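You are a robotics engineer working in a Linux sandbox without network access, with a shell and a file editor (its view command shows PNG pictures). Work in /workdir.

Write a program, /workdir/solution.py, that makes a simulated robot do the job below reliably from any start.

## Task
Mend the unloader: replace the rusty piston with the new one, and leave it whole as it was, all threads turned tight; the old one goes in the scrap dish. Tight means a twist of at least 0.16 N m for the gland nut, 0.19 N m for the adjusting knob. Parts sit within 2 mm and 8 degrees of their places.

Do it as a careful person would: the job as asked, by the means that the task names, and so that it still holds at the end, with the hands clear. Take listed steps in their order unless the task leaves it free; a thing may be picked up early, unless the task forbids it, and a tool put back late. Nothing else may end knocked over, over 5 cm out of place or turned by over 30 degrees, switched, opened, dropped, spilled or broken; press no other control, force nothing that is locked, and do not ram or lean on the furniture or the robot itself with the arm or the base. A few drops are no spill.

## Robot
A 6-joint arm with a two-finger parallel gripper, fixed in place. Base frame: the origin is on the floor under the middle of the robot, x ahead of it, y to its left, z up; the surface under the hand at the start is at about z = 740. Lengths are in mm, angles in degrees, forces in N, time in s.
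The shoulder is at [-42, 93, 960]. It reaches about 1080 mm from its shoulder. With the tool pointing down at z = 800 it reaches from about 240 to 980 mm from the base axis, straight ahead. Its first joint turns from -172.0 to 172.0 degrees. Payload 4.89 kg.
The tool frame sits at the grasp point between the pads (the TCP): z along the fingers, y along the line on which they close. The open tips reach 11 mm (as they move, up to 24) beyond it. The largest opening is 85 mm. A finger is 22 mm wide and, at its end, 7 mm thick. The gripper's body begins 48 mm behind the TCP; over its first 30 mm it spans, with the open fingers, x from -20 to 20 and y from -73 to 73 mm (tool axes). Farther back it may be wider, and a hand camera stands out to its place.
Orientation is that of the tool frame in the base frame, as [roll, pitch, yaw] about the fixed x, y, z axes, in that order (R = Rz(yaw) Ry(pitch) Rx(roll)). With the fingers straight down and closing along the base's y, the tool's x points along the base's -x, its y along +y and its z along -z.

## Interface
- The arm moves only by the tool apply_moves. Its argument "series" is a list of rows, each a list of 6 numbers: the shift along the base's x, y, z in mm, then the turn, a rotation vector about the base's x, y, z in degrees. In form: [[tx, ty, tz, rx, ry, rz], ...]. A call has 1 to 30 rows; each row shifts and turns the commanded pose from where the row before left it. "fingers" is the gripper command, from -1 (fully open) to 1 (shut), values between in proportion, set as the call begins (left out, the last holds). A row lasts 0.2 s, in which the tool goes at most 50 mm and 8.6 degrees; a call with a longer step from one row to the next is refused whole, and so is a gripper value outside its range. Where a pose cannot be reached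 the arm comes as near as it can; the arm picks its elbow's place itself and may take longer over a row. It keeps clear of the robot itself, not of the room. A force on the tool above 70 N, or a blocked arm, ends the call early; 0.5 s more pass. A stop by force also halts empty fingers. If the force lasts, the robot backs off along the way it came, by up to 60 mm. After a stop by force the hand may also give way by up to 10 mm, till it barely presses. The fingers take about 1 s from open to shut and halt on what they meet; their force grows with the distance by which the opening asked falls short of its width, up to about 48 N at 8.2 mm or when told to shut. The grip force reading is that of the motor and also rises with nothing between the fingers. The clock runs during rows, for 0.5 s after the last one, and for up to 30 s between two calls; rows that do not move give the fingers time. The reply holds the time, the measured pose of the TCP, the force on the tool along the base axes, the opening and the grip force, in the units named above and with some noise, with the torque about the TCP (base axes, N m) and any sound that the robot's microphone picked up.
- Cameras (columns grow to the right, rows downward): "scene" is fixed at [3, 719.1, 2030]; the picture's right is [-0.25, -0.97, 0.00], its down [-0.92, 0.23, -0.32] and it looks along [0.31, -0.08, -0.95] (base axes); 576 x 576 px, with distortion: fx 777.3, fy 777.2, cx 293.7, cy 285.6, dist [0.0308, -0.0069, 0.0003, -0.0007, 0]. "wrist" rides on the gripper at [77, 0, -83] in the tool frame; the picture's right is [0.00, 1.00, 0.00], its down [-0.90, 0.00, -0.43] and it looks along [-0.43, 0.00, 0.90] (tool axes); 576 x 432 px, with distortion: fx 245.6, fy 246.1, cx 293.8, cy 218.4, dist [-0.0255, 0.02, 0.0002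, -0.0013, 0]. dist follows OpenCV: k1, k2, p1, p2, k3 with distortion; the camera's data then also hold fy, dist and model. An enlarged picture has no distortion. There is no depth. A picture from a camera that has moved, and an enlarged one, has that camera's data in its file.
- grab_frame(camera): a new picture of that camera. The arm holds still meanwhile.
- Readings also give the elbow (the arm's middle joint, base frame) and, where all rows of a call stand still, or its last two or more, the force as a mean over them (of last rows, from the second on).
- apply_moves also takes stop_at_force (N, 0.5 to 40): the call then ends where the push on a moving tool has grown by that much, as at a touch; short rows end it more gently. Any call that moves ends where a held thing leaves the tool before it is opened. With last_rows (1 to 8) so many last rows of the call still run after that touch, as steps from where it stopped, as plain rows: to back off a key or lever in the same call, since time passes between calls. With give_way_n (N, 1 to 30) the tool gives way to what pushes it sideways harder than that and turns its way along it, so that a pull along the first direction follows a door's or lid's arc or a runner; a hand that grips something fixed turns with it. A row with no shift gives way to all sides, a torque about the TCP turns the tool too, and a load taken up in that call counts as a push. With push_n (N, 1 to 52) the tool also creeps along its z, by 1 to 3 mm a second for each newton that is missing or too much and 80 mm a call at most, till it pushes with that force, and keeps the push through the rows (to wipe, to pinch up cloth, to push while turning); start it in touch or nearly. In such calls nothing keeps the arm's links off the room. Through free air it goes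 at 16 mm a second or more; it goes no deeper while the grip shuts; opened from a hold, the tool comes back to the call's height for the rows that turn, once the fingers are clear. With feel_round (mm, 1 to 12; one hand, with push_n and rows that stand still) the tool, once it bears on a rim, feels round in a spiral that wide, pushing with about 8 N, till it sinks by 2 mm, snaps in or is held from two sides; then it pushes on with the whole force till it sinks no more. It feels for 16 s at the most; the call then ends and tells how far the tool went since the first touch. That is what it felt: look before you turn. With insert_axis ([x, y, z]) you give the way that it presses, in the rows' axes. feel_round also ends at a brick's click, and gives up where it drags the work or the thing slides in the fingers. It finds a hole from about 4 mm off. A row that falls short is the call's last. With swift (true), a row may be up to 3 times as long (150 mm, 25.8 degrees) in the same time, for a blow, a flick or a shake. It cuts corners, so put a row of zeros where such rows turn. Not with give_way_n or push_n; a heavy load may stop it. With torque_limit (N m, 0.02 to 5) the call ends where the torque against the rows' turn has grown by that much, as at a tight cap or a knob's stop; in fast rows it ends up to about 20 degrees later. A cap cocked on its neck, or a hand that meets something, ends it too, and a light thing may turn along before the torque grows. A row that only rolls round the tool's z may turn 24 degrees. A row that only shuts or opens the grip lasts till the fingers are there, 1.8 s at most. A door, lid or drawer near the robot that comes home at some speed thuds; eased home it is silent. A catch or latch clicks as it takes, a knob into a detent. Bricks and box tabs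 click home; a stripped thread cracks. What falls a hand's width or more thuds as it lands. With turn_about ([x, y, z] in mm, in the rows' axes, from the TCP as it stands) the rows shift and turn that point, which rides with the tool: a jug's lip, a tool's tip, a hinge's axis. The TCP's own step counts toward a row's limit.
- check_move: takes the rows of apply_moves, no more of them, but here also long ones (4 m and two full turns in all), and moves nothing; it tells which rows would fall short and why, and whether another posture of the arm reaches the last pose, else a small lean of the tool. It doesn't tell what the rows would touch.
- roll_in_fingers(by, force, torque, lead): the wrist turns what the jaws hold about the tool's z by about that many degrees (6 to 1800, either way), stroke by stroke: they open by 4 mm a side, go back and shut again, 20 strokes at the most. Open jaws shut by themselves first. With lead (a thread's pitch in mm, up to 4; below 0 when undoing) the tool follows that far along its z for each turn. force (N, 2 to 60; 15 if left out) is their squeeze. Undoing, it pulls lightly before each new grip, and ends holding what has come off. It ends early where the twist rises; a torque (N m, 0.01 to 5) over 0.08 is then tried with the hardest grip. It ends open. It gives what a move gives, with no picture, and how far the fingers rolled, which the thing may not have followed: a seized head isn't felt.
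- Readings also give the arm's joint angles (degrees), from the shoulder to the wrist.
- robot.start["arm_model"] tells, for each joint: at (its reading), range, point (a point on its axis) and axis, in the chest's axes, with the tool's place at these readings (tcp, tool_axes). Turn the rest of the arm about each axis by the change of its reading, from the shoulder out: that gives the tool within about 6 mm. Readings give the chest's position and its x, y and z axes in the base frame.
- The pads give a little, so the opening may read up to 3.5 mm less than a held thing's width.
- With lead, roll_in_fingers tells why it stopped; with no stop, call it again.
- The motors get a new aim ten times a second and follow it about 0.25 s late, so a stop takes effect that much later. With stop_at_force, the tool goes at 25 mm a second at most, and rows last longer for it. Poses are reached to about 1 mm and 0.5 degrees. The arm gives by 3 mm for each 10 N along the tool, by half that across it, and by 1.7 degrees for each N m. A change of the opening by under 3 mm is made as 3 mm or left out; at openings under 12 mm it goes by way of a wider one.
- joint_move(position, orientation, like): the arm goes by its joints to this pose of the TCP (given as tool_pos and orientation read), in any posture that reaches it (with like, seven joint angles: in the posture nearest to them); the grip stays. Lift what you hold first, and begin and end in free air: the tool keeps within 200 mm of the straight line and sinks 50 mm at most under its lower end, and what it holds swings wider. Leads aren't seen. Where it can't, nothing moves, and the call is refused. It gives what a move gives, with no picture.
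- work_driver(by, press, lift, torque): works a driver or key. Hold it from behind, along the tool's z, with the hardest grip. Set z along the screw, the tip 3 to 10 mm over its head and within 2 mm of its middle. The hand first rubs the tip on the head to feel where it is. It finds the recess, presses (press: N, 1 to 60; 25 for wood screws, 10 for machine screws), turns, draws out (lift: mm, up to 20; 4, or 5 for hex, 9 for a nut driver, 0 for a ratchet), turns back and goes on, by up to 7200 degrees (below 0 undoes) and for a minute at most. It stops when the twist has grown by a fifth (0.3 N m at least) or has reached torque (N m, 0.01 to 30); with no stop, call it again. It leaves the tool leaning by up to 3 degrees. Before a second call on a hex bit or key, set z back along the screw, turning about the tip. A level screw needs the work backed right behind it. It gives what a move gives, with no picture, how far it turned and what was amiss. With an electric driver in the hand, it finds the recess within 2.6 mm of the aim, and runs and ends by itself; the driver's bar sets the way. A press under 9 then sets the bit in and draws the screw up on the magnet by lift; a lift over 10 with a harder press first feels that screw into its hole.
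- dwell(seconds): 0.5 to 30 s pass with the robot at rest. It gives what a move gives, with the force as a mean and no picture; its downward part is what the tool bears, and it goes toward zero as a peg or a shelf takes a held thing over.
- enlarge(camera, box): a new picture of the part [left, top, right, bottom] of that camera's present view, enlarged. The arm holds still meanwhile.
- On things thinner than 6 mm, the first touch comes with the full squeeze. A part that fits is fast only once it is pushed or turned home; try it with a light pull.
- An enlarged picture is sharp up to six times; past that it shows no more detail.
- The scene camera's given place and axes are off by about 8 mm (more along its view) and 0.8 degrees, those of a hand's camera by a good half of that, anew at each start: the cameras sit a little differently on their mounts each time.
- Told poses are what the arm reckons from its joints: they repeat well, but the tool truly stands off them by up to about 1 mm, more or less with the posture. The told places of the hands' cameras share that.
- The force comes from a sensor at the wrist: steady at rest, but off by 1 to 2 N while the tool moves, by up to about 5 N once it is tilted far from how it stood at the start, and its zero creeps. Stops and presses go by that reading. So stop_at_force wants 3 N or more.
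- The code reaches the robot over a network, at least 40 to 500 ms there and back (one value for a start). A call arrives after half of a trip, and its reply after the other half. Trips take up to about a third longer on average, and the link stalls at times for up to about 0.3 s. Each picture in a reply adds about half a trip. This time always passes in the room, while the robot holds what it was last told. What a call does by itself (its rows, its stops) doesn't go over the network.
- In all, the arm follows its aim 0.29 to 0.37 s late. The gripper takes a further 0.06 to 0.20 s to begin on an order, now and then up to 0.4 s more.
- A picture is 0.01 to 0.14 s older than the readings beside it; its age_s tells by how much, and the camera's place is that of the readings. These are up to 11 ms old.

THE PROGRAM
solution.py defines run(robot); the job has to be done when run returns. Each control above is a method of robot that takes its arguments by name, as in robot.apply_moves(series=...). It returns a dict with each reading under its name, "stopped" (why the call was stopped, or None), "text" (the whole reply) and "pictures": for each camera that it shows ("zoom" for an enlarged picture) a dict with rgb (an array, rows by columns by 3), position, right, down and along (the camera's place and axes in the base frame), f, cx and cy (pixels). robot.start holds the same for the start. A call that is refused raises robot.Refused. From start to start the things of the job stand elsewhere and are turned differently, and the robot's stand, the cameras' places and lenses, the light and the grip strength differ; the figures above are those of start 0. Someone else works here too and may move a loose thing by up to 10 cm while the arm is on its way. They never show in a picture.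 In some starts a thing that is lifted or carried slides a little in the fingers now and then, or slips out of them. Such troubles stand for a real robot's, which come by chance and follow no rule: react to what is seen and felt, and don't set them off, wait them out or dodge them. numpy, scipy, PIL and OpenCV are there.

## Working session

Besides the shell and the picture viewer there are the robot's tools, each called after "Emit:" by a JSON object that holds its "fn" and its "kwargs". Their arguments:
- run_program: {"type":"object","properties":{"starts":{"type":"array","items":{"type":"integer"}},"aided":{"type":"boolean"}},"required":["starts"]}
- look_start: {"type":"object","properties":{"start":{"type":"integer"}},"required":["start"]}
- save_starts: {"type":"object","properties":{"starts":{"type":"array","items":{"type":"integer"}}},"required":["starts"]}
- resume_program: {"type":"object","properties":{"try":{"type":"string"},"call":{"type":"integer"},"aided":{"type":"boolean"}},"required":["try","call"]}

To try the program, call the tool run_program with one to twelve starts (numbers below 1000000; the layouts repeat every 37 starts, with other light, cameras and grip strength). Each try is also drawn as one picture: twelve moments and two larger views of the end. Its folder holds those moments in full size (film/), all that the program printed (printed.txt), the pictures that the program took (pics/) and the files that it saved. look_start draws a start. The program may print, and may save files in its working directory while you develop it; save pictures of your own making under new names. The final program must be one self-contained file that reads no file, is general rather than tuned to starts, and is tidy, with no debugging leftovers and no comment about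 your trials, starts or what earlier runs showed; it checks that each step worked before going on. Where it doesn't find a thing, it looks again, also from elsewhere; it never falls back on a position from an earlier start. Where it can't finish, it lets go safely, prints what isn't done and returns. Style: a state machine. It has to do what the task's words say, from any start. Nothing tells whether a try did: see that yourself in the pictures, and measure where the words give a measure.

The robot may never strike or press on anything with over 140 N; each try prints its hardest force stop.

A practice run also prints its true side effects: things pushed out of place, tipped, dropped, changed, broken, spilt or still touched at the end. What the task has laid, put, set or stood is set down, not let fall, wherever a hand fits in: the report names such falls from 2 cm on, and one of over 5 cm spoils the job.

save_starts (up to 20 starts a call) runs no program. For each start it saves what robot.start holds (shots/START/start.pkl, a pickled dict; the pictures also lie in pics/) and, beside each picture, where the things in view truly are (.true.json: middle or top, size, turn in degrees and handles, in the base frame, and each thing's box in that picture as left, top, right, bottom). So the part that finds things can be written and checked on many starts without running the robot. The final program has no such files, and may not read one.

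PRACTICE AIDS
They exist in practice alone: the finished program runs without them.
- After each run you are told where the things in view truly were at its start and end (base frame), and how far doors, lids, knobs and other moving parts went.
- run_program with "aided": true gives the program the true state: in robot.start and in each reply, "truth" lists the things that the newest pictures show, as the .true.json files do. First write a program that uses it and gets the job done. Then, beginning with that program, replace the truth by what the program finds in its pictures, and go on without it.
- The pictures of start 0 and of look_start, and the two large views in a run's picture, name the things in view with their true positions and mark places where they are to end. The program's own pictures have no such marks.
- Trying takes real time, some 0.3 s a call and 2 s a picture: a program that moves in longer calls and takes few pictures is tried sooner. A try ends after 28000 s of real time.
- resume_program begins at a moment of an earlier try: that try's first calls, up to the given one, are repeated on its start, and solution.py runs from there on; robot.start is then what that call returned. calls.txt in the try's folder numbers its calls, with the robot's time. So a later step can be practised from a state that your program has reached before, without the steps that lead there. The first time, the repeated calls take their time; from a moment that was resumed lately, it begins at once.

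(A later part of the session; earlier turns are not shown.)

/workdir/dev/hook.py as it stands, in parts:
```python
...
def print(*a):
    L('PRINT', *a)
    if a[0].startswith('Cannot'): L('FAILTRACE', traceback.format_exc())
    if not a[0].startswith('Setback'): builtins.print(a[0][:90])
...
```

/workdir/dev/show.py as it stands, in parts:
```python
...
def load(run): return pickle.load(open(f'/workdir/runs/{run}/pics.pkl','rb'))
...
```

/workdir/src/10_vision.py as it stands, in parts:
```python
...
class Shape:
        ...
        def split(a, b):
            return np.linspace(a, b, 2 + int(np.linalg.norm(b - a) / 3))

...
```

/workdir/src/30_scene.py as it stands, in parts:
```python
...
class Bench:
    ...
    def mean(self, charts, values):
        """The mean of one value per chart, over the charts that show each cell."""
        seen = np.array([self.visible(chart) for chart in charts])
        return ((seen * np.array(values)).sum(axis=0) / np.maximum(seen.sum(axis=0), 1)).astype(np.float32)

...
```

Emit:
{"fn": "run_program", "kwargs": {"starts": [222,223,224,225,226,227,228,229,230,231,232,233]}}

```text
start 222: the program ran to its end; ended at 1187 s after 539 calls; force stops 0; side effects: none; picture: runs/043_start222/film.png
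truly, at the start (base frame, mm): new piston middle [495.0, 595.0, 790.0], turned -90.0 degrees; adjusting knob middle [455.0, 730.0, 853.0], turned -90.0 degrees; scrap top [305.0, 698.0, 744.0], turned 103.0 degrees; quick coupler middle [389.0, 251.0, 775.0], turned -90.0 degrees; quick coupler middle [389.0, 297.0, 775.0], turned -90.0 degrees; swivel castor middle [389.0, 386.0, 790.0], turned -90.0 degrees; height spacer middle [389.0, 343.0, 764.0], turned -90.0 degrees; jet strainer middle [341.0, 251.0, 756.0], turned -90.0 degrees; jet strainer middle [341.0, 297.0, 756.0], turned -90.0 degrees; yellow nozzle middle [341.0, 343.0, 757.0], turned -90.0 degrees; spray bar middle [522.0, 195.0, 777.0], turned -90.0 degrees; green nozzle middle [341.0, 389.0, 757.0], turned -90.0 degrees; broom leaflet middle [704.0, 195.0, 873.0], turned -90.0 degrees
truly, at the end (base frame, mm): adjusting knob middle [455.0, 730.0, 853.0], turned 43.0 degrees; rusty piston middle [306.0, 700.0, 750.0], turned 19.0 degrees; scrap top [305.0, 698.0, 744.0], turned 103.0 degrees; scrap dish middle [305.0, 698.0, 752.0], turned 103.0 degrees; swivel castor middle [389.0, 386.0, 790.0], turned -90.0 degrees; green nozzle middle [341.0, 389.0, 757.0], turned -90.0 degrees; yellow nozzle middle [341.0, 343.0, 757.0], turned -90.0 degrees; height spacer middle [389.0, 343.0, 764.0], turned -90.0 degrees
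Setback in LIFT: it slipped out of the fingers.
The unloader is mended.

start 223: the program ran to its end; ended at 1129 s after 543 calls; force stops 0; side effects: none; picture: runs/043_start223/film.png
truly, at the start (base frame, mm): new piston middle [495.0, 545.0, 790.0], turned -90.0 degrees; adjusting knob middle [455.0, 680.0, 853.0], turned -90.0 degrees; scrap top [412.0, 498.0, 744.0], turned 101.0 degrees
truly, at the end (base frame, mm): adjusting knob middle [455.0, 680.0, 853.0], turned 164.0 degrees; rusty piston middle [413.0, 499.0, 750.0], turned 16.0 degrees; scrap top [412.0, 498.0, 744.0], turned 101.0 degrees; swivel castor middle [389.0, 336.0, 790.0], turned -90.0 degrees; scrap dish middle [412.0, 498.0, 752.0], turned 101.0 degrees; green nozzle middle [341.0, 339.0, 757.0], turned -90.0 degrees; height spacer middle [389.0, 293.0, 764.0], turned -90.0 degrees; yellow nozzle middle [341.0, 293.0, 757.0], turned -90.0 degrees; valve leaflet middle [673.0, 600.0, 873.0], turned -82.0 degrees; quick coupler middle [389.0, 247.0, 775.0], turned -90.0 degrees; jet strainer middle [341.0, 247.0, 756.0], turned -90.0 degrees; quick coupler middle [389.0, 201.0, 775.0], turned -90.0 degrees; jet strainer middle [341.0, 201.0, 756.0], turned -90.0 degrees
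truly, parts that move: service kit box right front ear turns from 90 (shut) to 0 (open) degrees: -0 at the start, -0 to -0 on the way, -0 at the end; service kit box right side turns from 90 (shut) to 0 (open) degrees: 0 at the start, 0 to 0 on the way, 0 at the end; service kit box right back ear turns from 90 (shut) to 0 (open) degrees: 0 at the start, 0 to 0 on the way, 0 at the end
Setback in LIFT: it slipped out of the fingers.
Setback in LIFT: it slipped out of the fingers.
The unloader is mended.

start 224: the program ran to its end; ended at 1086 s after 515 calls; force stops 0; side effects: none; picture: runs/043_start224/film.png
truly, at the start (base frame, mm): new piston middle [495.0, 595.0, 790.0], turned -90.0 degrees; adjusting knob middle [455.0, 730.0, 853.0], turned -90.0 degrees; scrap top [474.0, 496.0, 744.0], turned -149.0 degrees
truly, at the end (base frame, mm): adjusting knob middle [455.0, 730.0, 853.0], turned 43.0 degrees; rusty piston middle [476.0, 497.0, 750.0], turned -67.0 degrees; scrap top [474.0, 496.0, 744.0], turned -149.0 degrees; swivel castor middle [389.0, 386.0, 790.0], turned -90.0 degrees; scrap dish middle [474.0, 496.0, 752.0], turned -149.0 degrees; height spacer middle [389.0, 343.0, 764.0], turned -90.0 degrees; green nozzle middle [341.0, 389.0, 757.0], turned -90.0 degrees; quick coupler middle [389.0, 297.0, 775.0], turned -90.0 degrees; yellow nozzle middle [341.0, 343.0, 757.0], turned -90.0 degrees; quick coupler middle [389.0, 251.0, 775.0], turned -90.0 degrees; jet strainer middle [341.0, 297.0, 756.0], turned -90.0 degrees; jet strainer middle [341.0, 251.0, 756.0], turned -90.0 degrees; spray bar middle [522.0, 195.0, 777.0], turned -90.0 degrees; broom leaflet middle [704.0, 195.0, 873.0], turned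 -90.0 degrees
The unloader is mended.

start 225: the program ran to its end; ended at 1220 s after 504 calls; force stops 0; side effects: none; picture: runs/043_start225/film.png
truly, at the start (base frame, mm): new piston middle [545.0, -545.0, 790.0], turned 180.0 degrees; adjusting knob middle [680.0, -505.0, 853.0], turned 180.0 degrees; scrap top [480.0, -403.0, 744.0], turned 175.0 degrees; swivel castor middle [336.0, -439.0, 790.0], turned -180.0 degrees; height spacer middle [293.0, -439.0, 764.0], turned -180.0 degrees; quick coupler middle [247.0, -439.0, 775.0], turned -180.0 degrees; green nozzle middle [339.0, -391.0, 757.0], turned -180.0 degrees; yellow nozzle middle [293.0, -391.0, 757.0], turned -180.0 degrees; quick coupler middle [201.0, -439.0, 775.0], turned 180.0 degrees; scrap dish middle [480.0, -403.0, 752.0], turned 175.0 degrees; jet strainer middle [247.0, -391.0, 756.0], turned 180.0 degrees; jet strainer middle [201.0, -391.0, 756.0], turned 180.0 degrees; spray bar middle [145.0, -572.0, 777.0], turned -180.0 degrees; valve leaflet middle [604.0, -708.0, 873.0], turned 169.0 degrees; broom leaflet middle [145.0, -754.0, 873.0], turned 180.0 degrees
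truly, at the end (base frame, mm): adjusting knob middle [680.0, -505.0, 853.0], turned 76.0 degrees; rusty piston middle [480.0, -404.0, 750.0], turned -93.0 degrees; scrap top [480.0, -403.0, 744.0], turned 175.0 degrees; swivel castor middle [336.0, -439.0, 790.0], turned -180.0 degrees; scrap dish middle [480.0, -403.0, 752.0], turned 175.0 degrees; green nozzle middle [339.0, -391.0, 757.0], turned -180.0 degrees; height spacer middle [293.0, -439.0, 764.0], turned -180.0 degrees; yellow nozzle middle [293.0, -391.0, 757.0], turned -180.0 degrees; quick coupler middle [247.0, -439.0, 775.0], turned -180.0 degrees; jet strainer middle [247.0, -391.0, 756.0], turned 180.0 degrees; quick coupler middle [201.0, -439.0, 775.0], turned 180.0 degrees; valve leaflet middle [604.0, -708.0, 873.0], turned 169.0 degrees; jet strainer middle [201.0, -391.0, 756.0], turned 180.0 degrees
truly, parts that move: service kit box right front ear turns from 90 (shut) to 0 (open) degrees: -0 at the start, -0 to -0 on the way, -0 at the end; service kit box right side turns from 90 (shut) to 0 (open) degrees: 0 at the start, 0 to 0 on the way, 0 at the end
The unloader is mended.

start 226: the program ran to its end; ended at 1158 s after 505 calls; force stops 0; side effects: none; picture: runs/043_start226/film.png
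truly, at the start (base frame, mm): new piston middle [595.0, -595.0, 790.0], turned 180.0 degrees; adjusting knob middle [730.0, -555.0, 853.0], turned 180.0 degrees; scrap top [560.0, -472.0, 744.0], turned -2.0 degrees; green nozzle middle [389.0, -441.0, 757.0], turned -180.0 degrees; swivel castor middle [386.0, -489.0, 790.0], turned -180.0 degrees; yellow nozzle middle [343.0, -441.0, 757.0], turned -180.0 degrees
truly, at the end (base frame, mm): adjusting knob middle [730.0, -555.0, 853.0], turned 74.0 degrees; rusty piston middle [560.0, -470.0, 750.0], turned -90.0 degrees; scrap top [560.0, -472.0, 744.0], turned -2.0 degrees; swivel castor middle [386.0, -489.0, 790.0], turned -180.0 degrees; green nozzle middle [389.0, -441.0, 757.0], turned -180.0 degrees; scrap dish middle [560.0, -472.0, 752.0], turned -2.0 degrees; yellow nozzle middle [343.0, -441.0, 757.0], turned -180.0 degrees; height spacer middle [343.0, -489.0, 764.0], turned -180.0 degrees; quick coupler middle [297.0, -489.0, 775.0], turned -180.0 degrees; jet strainer middle [297.0, -441.0, 756.0], turned 180.0 degrees; quick coupler middle [251.0, -489.0, 775.0], turned 180.0 degrees; jet strainer middle [251.0, -441.0, 756.0], turned 180.0 degrees
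truly, parts that move: service kit box right front ear turns from 90 (shut) to 0 (open) degrees: -0 at the start, -0 to -0 on the way, -0 at the end; service kit box right side turns from 90 (shut) to 0 (open) degrees: 0 at the start, 0 to 0 on the way, 0 at the end; service kit box right back ear turns from 90 (shut) to 0 (open) degrees: 0 at the start, 0 to 0 on the way, 0 at the end
The unloader is mended.

start 227: the program ran to its end; ended at 1799 s after 711 calls; force stops 0; side effects: none; picture: runs/043_start227/film.png
truly, at the start (base frame, mm): new piston middle [495.0, -595.0, 790.0], turned 180.0 degrees; adjusting knob middle [630.0, -555.0, 853.0], turned 180.0 degrees; scrap top [442.0, -467.0, 744.0], turned -142.0 degrees; swivel castor middle [286.0, -489.0, 790.0], turned -180.0 degrees; green nozzle middle [289.0, -441.0, 757.0], turned -180.0 degrees; yellow nozzle middle [243.0, -441.0, 757.0], turned -180.0 degrees; scrap dish middle [442.0, -467.0, 752.0], turned -142.0 degrees; jet strainer middle [197.0, -441.0, 756.0], turned 180.0 degrees; height spacer middle [243.0, -489.0, 764.0], turned -180.0 degrees; quick coupler middle [197.0, -489.0, 775.0], turned -180.0 degrees; jet strainer middle [151.0, -441.0, 756.0], turned 180.0 degrees; quick coupler middle [151.0, -489.0, 775.0], turned 180.0 degrees
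truly, at the end (base frame, mm): adjusting knob middle [630.0, -555.0, 853.0], turned -165.0 degrees; rusty piston middle [442.0, -465.0, 750.0], turned -46.0 degrees; scrap top [442.0, -467.0, 744.0], turned -142.0 degrees; swivel castor middle [286.0, -489.0, 790.0], turned -180.0 degrees; scrap dish middle [442.0, -467.0, 752.0], turned -142.0 degrees; green nozzle middle [289.0, -441.0, 757.0], turned -180.0 degrees; height spacer middle [243.0, -489.0, 764.0], turned -180.0 degrees; yellow nozzle middle [243.0, -441.0, 757.0], turned -180.0 degrees; quick coupler middle [197.0, -489.0, 775.0], turned -180.0 degrees; jet strainer middle [197.0, -441.0, 756.0], turned 180.0 degrees; quick coupler middle [151.0, -489.0, 775.0], turned 180.0 degrees; valve leaflet middle [579.0, -770.0, 873.0], turned 170.0 degrees
truly, parts that move: service kit box right front ear turns from 90 (shut) to 0 (open) degrees: -0 at the start, -0 to -0 on the way, -0 at the end; service kit box right side turns from 90 (shut) to 0 (open) degrees: 0 at the start, 0 to 0 on the way, 0 at the end; service kit box right lid wing turns from 90 (shut) to 0 (open) degrees: 0 at the start, 0 to 0 on the way, 0 at the end; service kit box front wall turns from 90 (shut) to 0 (open) degrees: -0 at the start, -0 to -0 on the way, -0 at the end; service kit box wall top turns from 90 (shut) to 0 (open) degrees: -0 at the start, -0 to -0 on the way, -0 at the end; service kit box inner wall turns from 90 (shut) to 0 (open) degrees: 0 at the start, 0 to 0 on the way, 0 at the end
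Setback in LIFT: it slipped out of the fingers.
Setback in FIT: it slipped out of the fingers.
Setback in PICK: the adjusting knob is not where it was.
Setback in PICK: the arm did not get where it was sent.
The unloader is mended.

start 228: the program ran to its end; ended at 1032 s after 514 calls; force stops 0; side effects: none; picture: runs/043_start228/film.png
truly, at the start (base frame, mm): new piston middle [495.0, -545.0, 790.0], turned 180.0 degrees; adjusting knob middle [630.0, -505.0, 853.0], turned 180.0 degrees; scrap top [495.0, -397.0, 744.0], turned -180.0 degrees; quick coupler middle [151.0, -439.0, 775.0], turned 180.0 degrees; spray bar middle [95.0, -572.0, 777.0], turned -180.0 degrees; quick coupler middle [197.0, -439.0, 775.0], turned -180.0 degrees; jet strainer middle [151.0, -391.0, 756.0], turned 180.0 degrees; jet strainer middle [197.0, -391.0, 756.0], turned 180.0 degrees; swivel castor middle [286.0, -439.0, 790.0], turned -180.0 degrees; height spacer middle [243.0, -439.0, 764.0], turned -180.0 degrees; yellow nozzle middle [243.0, -391.0, 757.0], turned -180.0 degrees; broom leaflet middle [95.0, -754.0, 873.0], turned 180.0 degrees; green nozzle middle [289.0, -391.0, 757.0], turned -180.0 degrees
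truly, at the end (base frame, mm): adjusting knob middle [630.0, -505.0, 853.0], turned -47.0 degrees; rusty piston middle [495.0, -396.0, 750.0], turned -82.0 degrees; scrap top [495.0, -397.0, 744.0], turned -180.0 degrees; scrap dish middle [495.0, -397.0, 752.0], turned -180.0 degrees; swivel castor middle [286.0, -439.0, 790.0], turned -180.0 degrees; green nozzle middle [289.0, -391.0, 757.0], turned -180.0 degrees; height spacer middle [243.0, -439.0, 764.0], turned -180.0 degrees; yellow nozzle middle [243.0, -391.0, 757.0], turned -180.0 degrees; quick coupler middle [197.0, -439.0, 775.0], turned -180.0 degrees
truly, parts that move: service kit box right front ear turns from 90 (shut) to 0 (open) degrees: -0 at the start, -0 to -0 on the way, -0 at the end; service kit box right side turns from 90 (shut) to 0 (open) degrees: 0 at the start, 0 to 0 on the way, 0 at the end; service kit box right back ear turns from 90 (shut) to 0 (open) degrees: 0 at the start, 0 to 0 on the way, 0 at the end; service kit box front wall turns from 90 (shut) to 0 (open) degrees: -0 at the start, -0 to -0 on the way, -0 at the end; service kit box wall top turns from 90 (shut) to 0 (open) degrees: -0 at the start, -0 to -0 on the way, -0 at the end; service kit box inner wall turns from 90 (shut) to 0 (open) degrees: 0 at the start, 0 to 0 on the way, 0 at the end; service kit box right lid wing turns from 90 (shut) to 0 (open) degrees: 0 at the start, 0 to 0 on the way, 0 at the end
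The unloader is mended.

start 229: the program ran to its end; ended at 1149 s after 502 calls; force stops 0; side effects: none; picture: runs/043_start229/film.png
truly, at the start (base frame, mm): new piston middle [495.0, 645.0, 790.0], turned -90.0 degrees; adjusting knob middle [455.0, 780.0, 853.0], turned -90.0 degrees; scrap top [294.0, 760.0, 744.0], turned -90.0 degrees; swivel castor middle [389.0, 436.0, 790.0], turned -90.0 degrees; yellow nozzle middle [341.0, 393.0, 757.0], turned -90.0 degrees; quick coupler middle [389.0, 347.0, 775.0], turned -90.0 degrees; jet strainer middle [341.0, 347.0, 756.0], turned -90.0 degrees; green nozzle middle [341.0, 439.0, 757.0], turned -90.0 degrees; quick coupler middle [389.0, 301.0, 775.0], turned -90.0 degrees; jet strainer middle [341.0, 301.0, 756.0], turned -90.0 degrees; height spacer middle [389.0, 393.0, 764.0], turned -90.0 degrees; spray bar middle [522.0, 245.0, 777.0], turned -90.0 degrees
truly, at the end (base frame, mm): adjusting knob middle [455.0, 780.0, 853.0], turned 166.0 degrees; rusty piston middle [294.0, 760.0, 750.0], turned -167.0 degrees; scrap top [294.0, 760.0, 744.0], turned -90.0 degrees; swivel castor middle [389.0, 436.0, 790.0], turned -90.0 degrees; green nozzle middle [341.0, 439.0, 757.0], turned -90.0 degrees; yellow nozzle middle [341.0, 393.0, 757.0], turned -90.0 degrees; scrap dish middle [294.0, 760.0, 752.0], turned -90.0 degrees; height spacer middle [389.0, 393.0, 764.0], turned -90.0 degrees; quick coupler middle [389.0, 347.0, 775.0], turned -90.0 degrees; quick coupler middle [389.0, 301.0, 775.0], turned -90.0 degrees
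The unloader is mended.

start 230: the program ran to its end; ended at 1357 s after 564 calls; force stops 0; side effects: none; picture: runs/043_start230/film.png
truly, at the start (base frame, mm): new piston middle [595.0, -545.0, 790.0], turned 180.0 degrees; adjusting knob middle [730.0, -505.0, 853.0], turned 180.0 degrees; scrap top [534.0, -396.0, 744.0], turned -169.0 degrees
truly, at the end (base frame, mm): adjusting knob middle [730.0, -505.0, 853.0], turned 76.0 degrees; rusty piston middle [535.0, -395.0, 750.0], turned -78.0 degrees; scrap top [534.0, -396.0, 744.0], turned -169.0 degrees; swivel castor middle [386.0, -439.0, 790.0], turned -180.0 degrees; scrap dish middle [534.0, -396.0, 752.0], turned -169.0 degrees; green nozzle middle [389.0, -391.0, 757.0], turned -180.0 degrees; yellow nozzle middle [343.0, -391.0, 757.0], turned -180.0 degrees; height spacer middle [343.0, -439.0, 764.0], turned -180.0 degrees; quick coupler middle [297.0, -439.0, 775.0], turned -180.0 degrees; jet strainer middle [297.0, -391.0, 756.0], turned 180.0 degrees; quick coupler middle [251.0, -439.0, 775.0], turned 180.0 degrees; jet strainer middle [251.0, -391.0, 756.0], turned 180.0 degrees
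truly, parts that move: service kit box right front ear turns from 90 (shut) to 0 (open) degrees: -0 at the start, -0 to -0 on the way, -0 at the end; service kit box right side turns from 90 (shut) to 0 (open) degrees: 0 at the start, 0 to 0 on the way, 0 at the end; service kit box right back ear turns from 90 (shut) to 0 (open) degrees: 0 at the start, 0 to 0 on the way, 0 at the end
Setback in PARK: it slipped out of the fingers.
Setback in PICK: the fingers were blocked on the way to the valve spring.
Setback in PARK: the valve spring did not come down on the bench.
The unloader is mended.

start 231: the program ran to its end; ended at 1131 s after 516 calls; force stops 0; side effects: none; picture: runs/043_start231/film.png
truly, at the start (base frame, mm): new piston middle [672.0, 170.0, 790.0], turned -45.0 degrees; adjusting knob middle [548.0, 237.0, 853.0], turned -45.0 degrees; scrap top [743.0, 111.0, 744.0], turned 24.0 degrees; green nozzle middle [709.0, -85.0, 757.0], turned -45.0 degrees; swivel castor middle [745.0, -53.0, 790.0], turned -45.0 degrees; yellow nozzle middle [741.0, -117.0, 757.0], turned -45.0 degrees; height spacer middle [775.0, -83.0, 764.0], turned -45.0 degrees; jet strainer middle [774.0, -150.0, 756.0], turned -45.0 degrees; quick coupler middle [808.0, -116.0, 775.0], turned -45.0 degrees; jet strainer middle [806.0, -182.0, 756.0], turned -45.0 degrees
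truly, at the end (base frame, mm): adjusting knob middle [548.0, 237.0, 853.0], turned 85.0 degrees; rusty piston middle [743.0, 106.0, 750.0], turned 126.0 degrees; scrap top [743.0, 111.0, 744.0], turned 24.0 degrees; swivel castor middle [745.0, -53.0, 790.0], turned -45.0 degrees; scrap dish middle [743.0, 111.0, 752.0], turned 24.0 degrees; green nozzle middle [709.0, -85.0, 757.0], turned -45.0 degrees; height spacer middle [775.0, -83.0, 764.0], turned -45.0 degrees; yellow nozzle middle [741.0, -117.0, 757.0], turned -45.0 degrees; quick coupler middle [808.0, -116.0, 775.0], turned -45.0 degrees; valve leaflet middle [806.0, 370.0, 873.0], turned -52.0 degrees; jet strainer middle [774.0, -150.0, 756.0], turned -45.0 degrees; quick coupler middle [840.0, -149.0, 775.0], turned -45.0 degrees; jet strainer middle [806.0, -182.0, 756.0], turned -45.0 degrees
truly, parts that move: service kit box right side turns from 90 (shut) to 0 (open) degrees: 0 at the start, 0 to 0 on the way, 0 at the end; service kit box right back ear turns from 90 (shut) to 0 (open) degrees: 0 at the start, 0 to 0 on the way, 0 at the end; service kit box right lid wing turns from 90 (shut) to 0 (open) degrees: 0 at the start, 0 to 0 on the way, 0 at the end; service kit box lid turns from 90 (shut) to 0 (open) degrees: -0 at the start, -0 to -0 on the way, -0 at the end; service kit box lid flap turns from 90 (shut) to 0 (open) degrees: 0 at the start, 0 to 0 on the way, 0 at the end
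The unloader is mended.

start 232: the program ran to its end; ended at 1085 s after 520 calls; force stops 0; side effects: none; picture: runs/043_start232/film.png
truly, at the start (base frame, mm): new piston middle [595.0, -545.0, 790.0], turned 180.0 degrees; adjusting knob middle [730.0, -505.0, 853.0], turned 180.0 degrees; scrap top [637.0, -356.0, 744.0], turned -166.0 degrees
truly, at the end (base frame, mm): adjusting knob middle [730.0, -505.0, 853.0], turned -45.0 degrees; rusty piston middle [635.0, -359.0, 750.0], turned 108.0 degrees; scrap top [637.0, -356.0, 744.0], turned -166.0 degrees; scrap dish middle [637.0, -356.0, 752.0], turned -166.0 degrees; swivel castor middle [386.0, -439.0, 790.0], turned -180.0 degrees; green nozzle middle [389.0, -391.0, 757.0], turned -180.0 degrees; yellow nozzle middle [343.0, -391.0, 757.0], turned -180.0 degrees; height spacer middle [343.0, -439.0, 764.0], turned -180.0 degrees; quick coupler middle [297.0, -439.0, 775.0], turned -180.0 degrees; jet strainer middle [297.0, -391.0, 756.0], turned 180.0 degrees
truly, parts that move: service kit box right front ear turns from 90 (shut) to 0 (open) degrees: -0 at the start, -0 to -0 on the way, -0 at the end; service kit box right side turns from 90 (shut) to 0 (open) degrees: 0 at the start, 0 to 0 on the way, 0 at the end
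The unloader is mended.

start 233: the program ran to its end; ended at 1119 s after 503 calls; force stops 0; side effects: none; picture: runs/043_start233/film.png
truly, at the start (base frame, mm): new piston middle [495.0, 645.0, 790.0], turned -90.0 degrees; adjusting knob middle [455.0, 780.0, 853.0], turned -90.0 degrees; scrap top [367.0, 587.0, 744.0], turned -104.0 degrees
truly, at the end (base frame, mm): adjusting knob middle [455.0, 780.0, 853.0], turned 166.0 degrees; rusty piston middle [366.0, 586.0, 750.0], turned -10.0 degrees; scrap top [367.0, 587.0, 744.0], turned -104.0 degrees; swivel castor middle [389.0, 436.0, 790.0], turned -90.0 degrees; green nozzle middle [341.0, 439.0, 757.0], turned -90.0 degrees; scrap dish middle [367.0, 587.0, 752.0], turned -104.0 degrees; yellow nozzle middle [341.0, 393.0, 757.0], turned -90.0 degrees; height spacer middle [389.0, 393.0, 764.0], turned -90.0 degrees; quick coupler middle [389.0, 347.0, 775.0], turned -90.0 degrees; jet strainer middle [341.0, 347.0, 756.0], turned -90.0 degrees; quick coupler middle [389.0, 301.0, 775.0], turned -90.0 degrees; jet strainer middle [341.0, 301.0, 756.0], turned -90.0 degrees; spray bar middle [522.0, 245.0, 777.0], turned -90.0 degrees
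truly, parts that move: service kit box right front ear turns from 90 (shut) to 0 (open) degrees: -0 at the start, -0 to -0 on the way, -0 at the end; service kit box right side turns from 90 (shut) to 0 (open) degrees: 0 at the start, 0 to 0 on the way, 0 at the end
The unloader is mended.
```

```bash
cd /workdir; python3 - <<'E'
from PIL import Image, ImageDraw
import glob, json, numpy as np
runs=sorted(glob.glob('runs/04[23]_start*'))
print(Image.open(runs[0]+'/film.png').size)
W=Image.new('RGB',(7*250,4*250))
for k,d in enumerate(runs):
    zs=sorted(glob.glob(d+'/pics/*_zoom.png'),key=lambda f:int(f.split('/')[-1].split('_')[0]))
    ws=sorted(int(f.split('/')[-1].split('_')[0]) for f in glob.glob(d+'/pics/*_wrist.png'))
    before=[f for f in zs if int(f.split('/')[-1].split('_')[0])<ws[-4]]
    # final knob picture, and last slanted picture of the valve before the knob's pick
    J=[json.load(open(f[:-4]+'.json')) for f in before]
    end=np.array(J[-1]['position'])
    idx=[i for i in range(len(J)-2) if abs(J[i]['position'][2]-1030)<45 and abs(J[i-1]['position'][2]-J[i]['position'][2])<6]
    for r,f in enumerate((before[idx[-1]],before[-1])):
        m=Image.open(f).convert('RGB'); w,h=m.size; m=m.crop(((w-h)//2,0,(w+h)//2,h)).resize((250,250))
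        ImageDraw.Draw(m).text((3,3),d[-8:]+' '+f.split('/')[-1][:3],fill=(0,255,0))
        W.paste(m,(250*(k%7),250*(2*(k//7)+r)))
W.save('/tmp/m.png')
E
```

```text
(1280, 1000)
```

View /tmp/m.png

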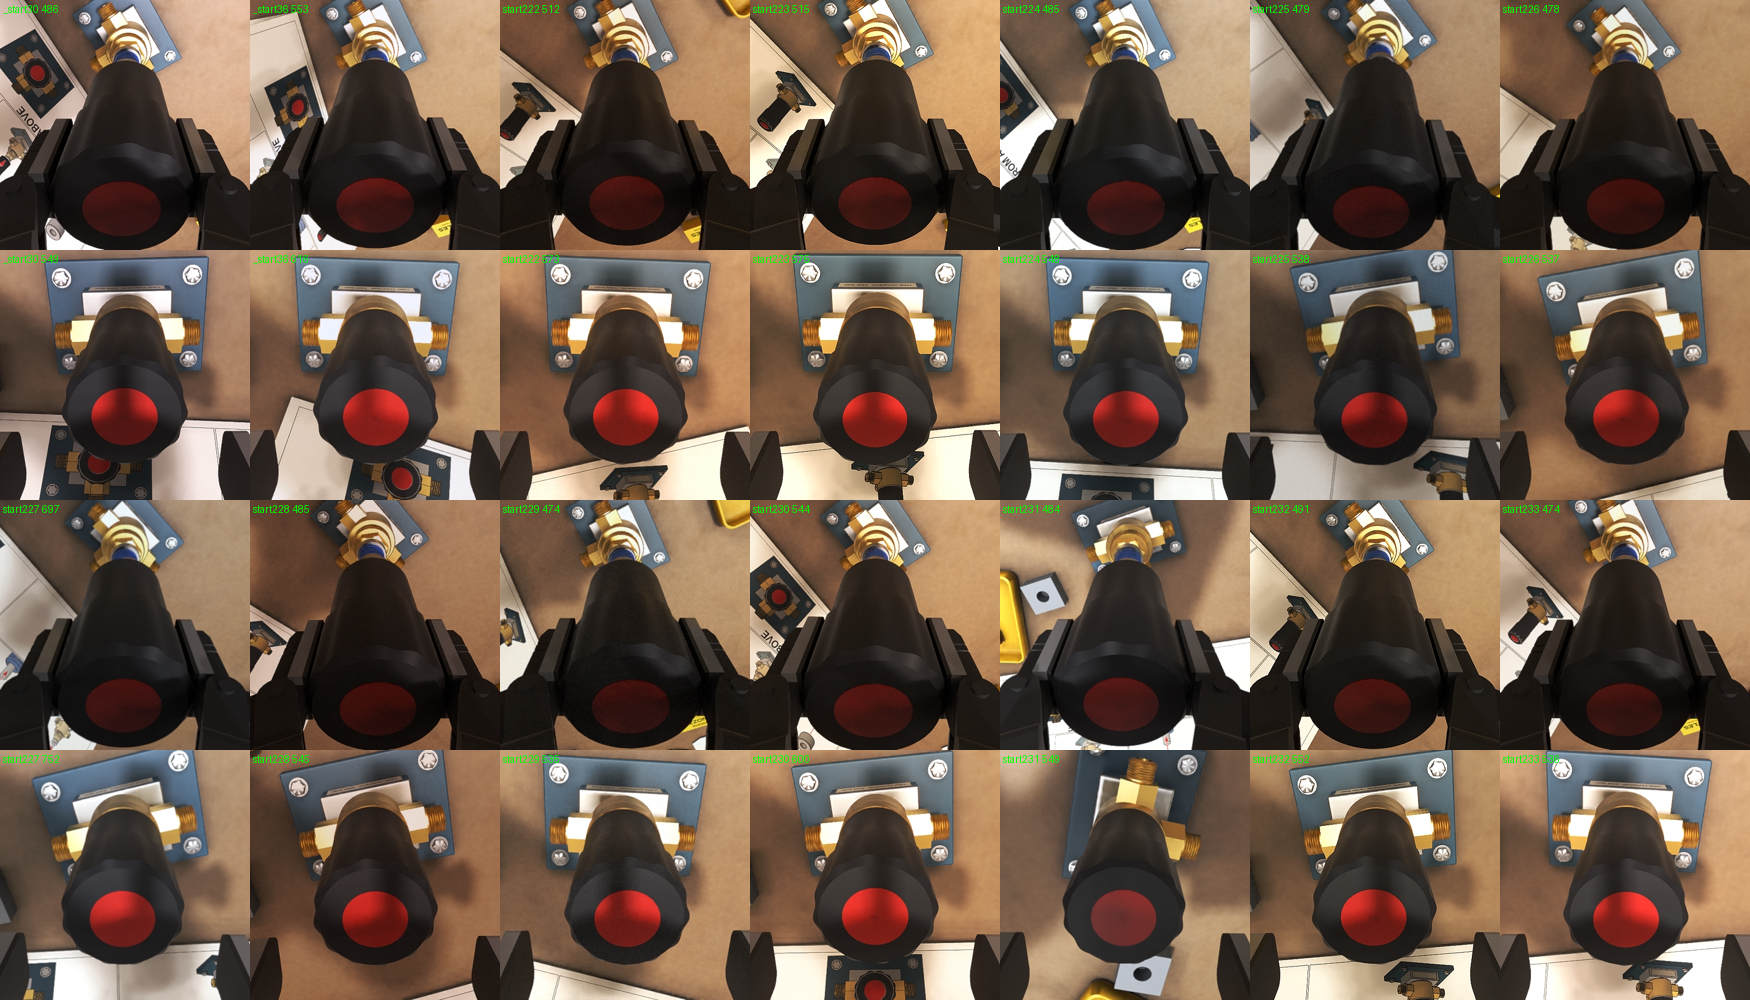

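```bash
cd /workdir && cat > dev/stack.py <<'E'
from PIL import Image, ImageDraw
import glob, json, numpy as np, sys
runs=sorted(sum((glob.glob(a) for a in sys.argv[1:]),[]))
num=lambda f:int(f.split('/')[-1].split('_')[0])
rows=(len(runs)+6)//7
W=Image.new('RGB',(7*250,rows*500))
for k,d in enumerate(runs):
    zs=sorted(glob.glob(d+'/pics/*_zoom.png'),key=num)
    ws=sorted(num(f) for f in glob.glob(d+'/pics/*_wrist.png'))
    before=[f for f in zs if num(f)<ws[-4]]
    pick=before[0]
    for f in before[::-1]:
        a=np.array(Image.open(f).convert('RGB')).astype(int); h,w,_=a.shape; c=a[:,w//2-50:w//2+50]
        if ((c[...,2]>1.7*c[...,0]+10)&(c[...,2]>1.35*c[...,1])).mean()>0.06: pick=f; break
    for r,f in enumerate((pick,before[-1])):
        m=Image.open(f).convert('RGB'); w,h=m.size; m=m.crop(((w-h)//2,0,(w+h)//2,h)).resize((250,250))
        ImageDraw.Draw(m).text((3,3),d[-8:]+' '+f.split('/')[-1][:3],fill=(0,255,0))
        W.paste(m,(250*(k%7),250*(2*(k//7)+r)))
W.save('/tmp/m.png')
E
python3 dev/stack.py 'runs/04[23]_start*'; grep -n dwell runs/043_start227/calls.txt; grep -n dwell runs/043_start230/calls.txt
```

```text
166:166 348.0 s dwell
454:454 969.5 s dwell
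491:491 1081.4 s dwell
590:590 1461.5 s dwell
143:143 329.1 s dwell
161:161 369.8 s dwell
```

View /tmp/m.png

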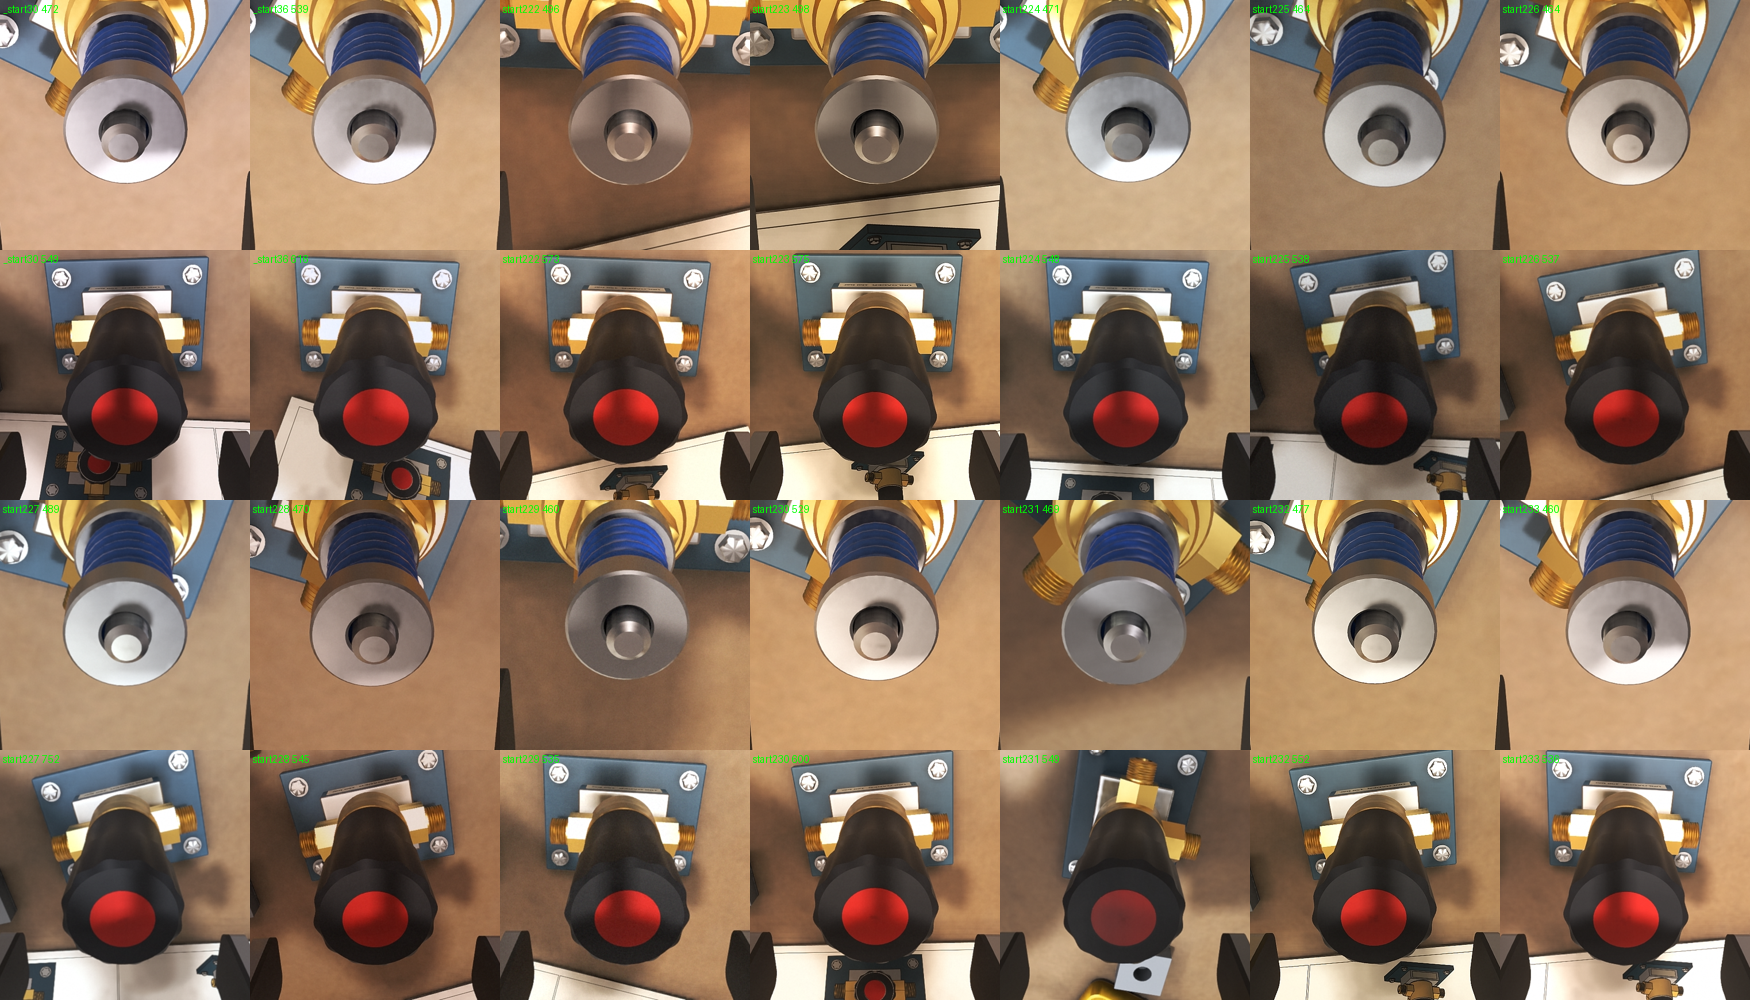

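```bash
cd /workdir && python3 - <<'E'
from PIL import Image, ImageDraw
import glob, json, numpy as np
num=lambda f:int(f.split('/')[-1].split('_')[0])
fs=[f for f in sorted(glob.glob('runs/043_start227/pics/*.png'),key=num) if 492<num(f)<700]
print(len(fs))
W=Image.new('RGB',(9*200,150*((len(fs)+8)//9)))
for i,f in enumerate(fs):
    m=Image.open(f).convert('RGB').resize((200,150)); ImageDraw.Draw(m).text((3,3),str(num(f)),fill=(0,255,0)); W.paste(m,(200*(i%9),150*(i//9)))
W.save('/tmp/m.png')
E
sed -n 582,592p runs/043_start227/calls.txt
```

```text
59
582 1440.6 s apply_moves
583 1446.2 s apply_moves
584 1446.4 s enlarge
585 1447.6 s check_move
586 1448.8 s apply_moves
587 1452.7 s apply_moves
588 1457.6 s apply_moves
589 1458.8 s apply_moves
590 1461.5 s dwell
591 1463.2 s apply_moves
592 1463.4 s check_move
```

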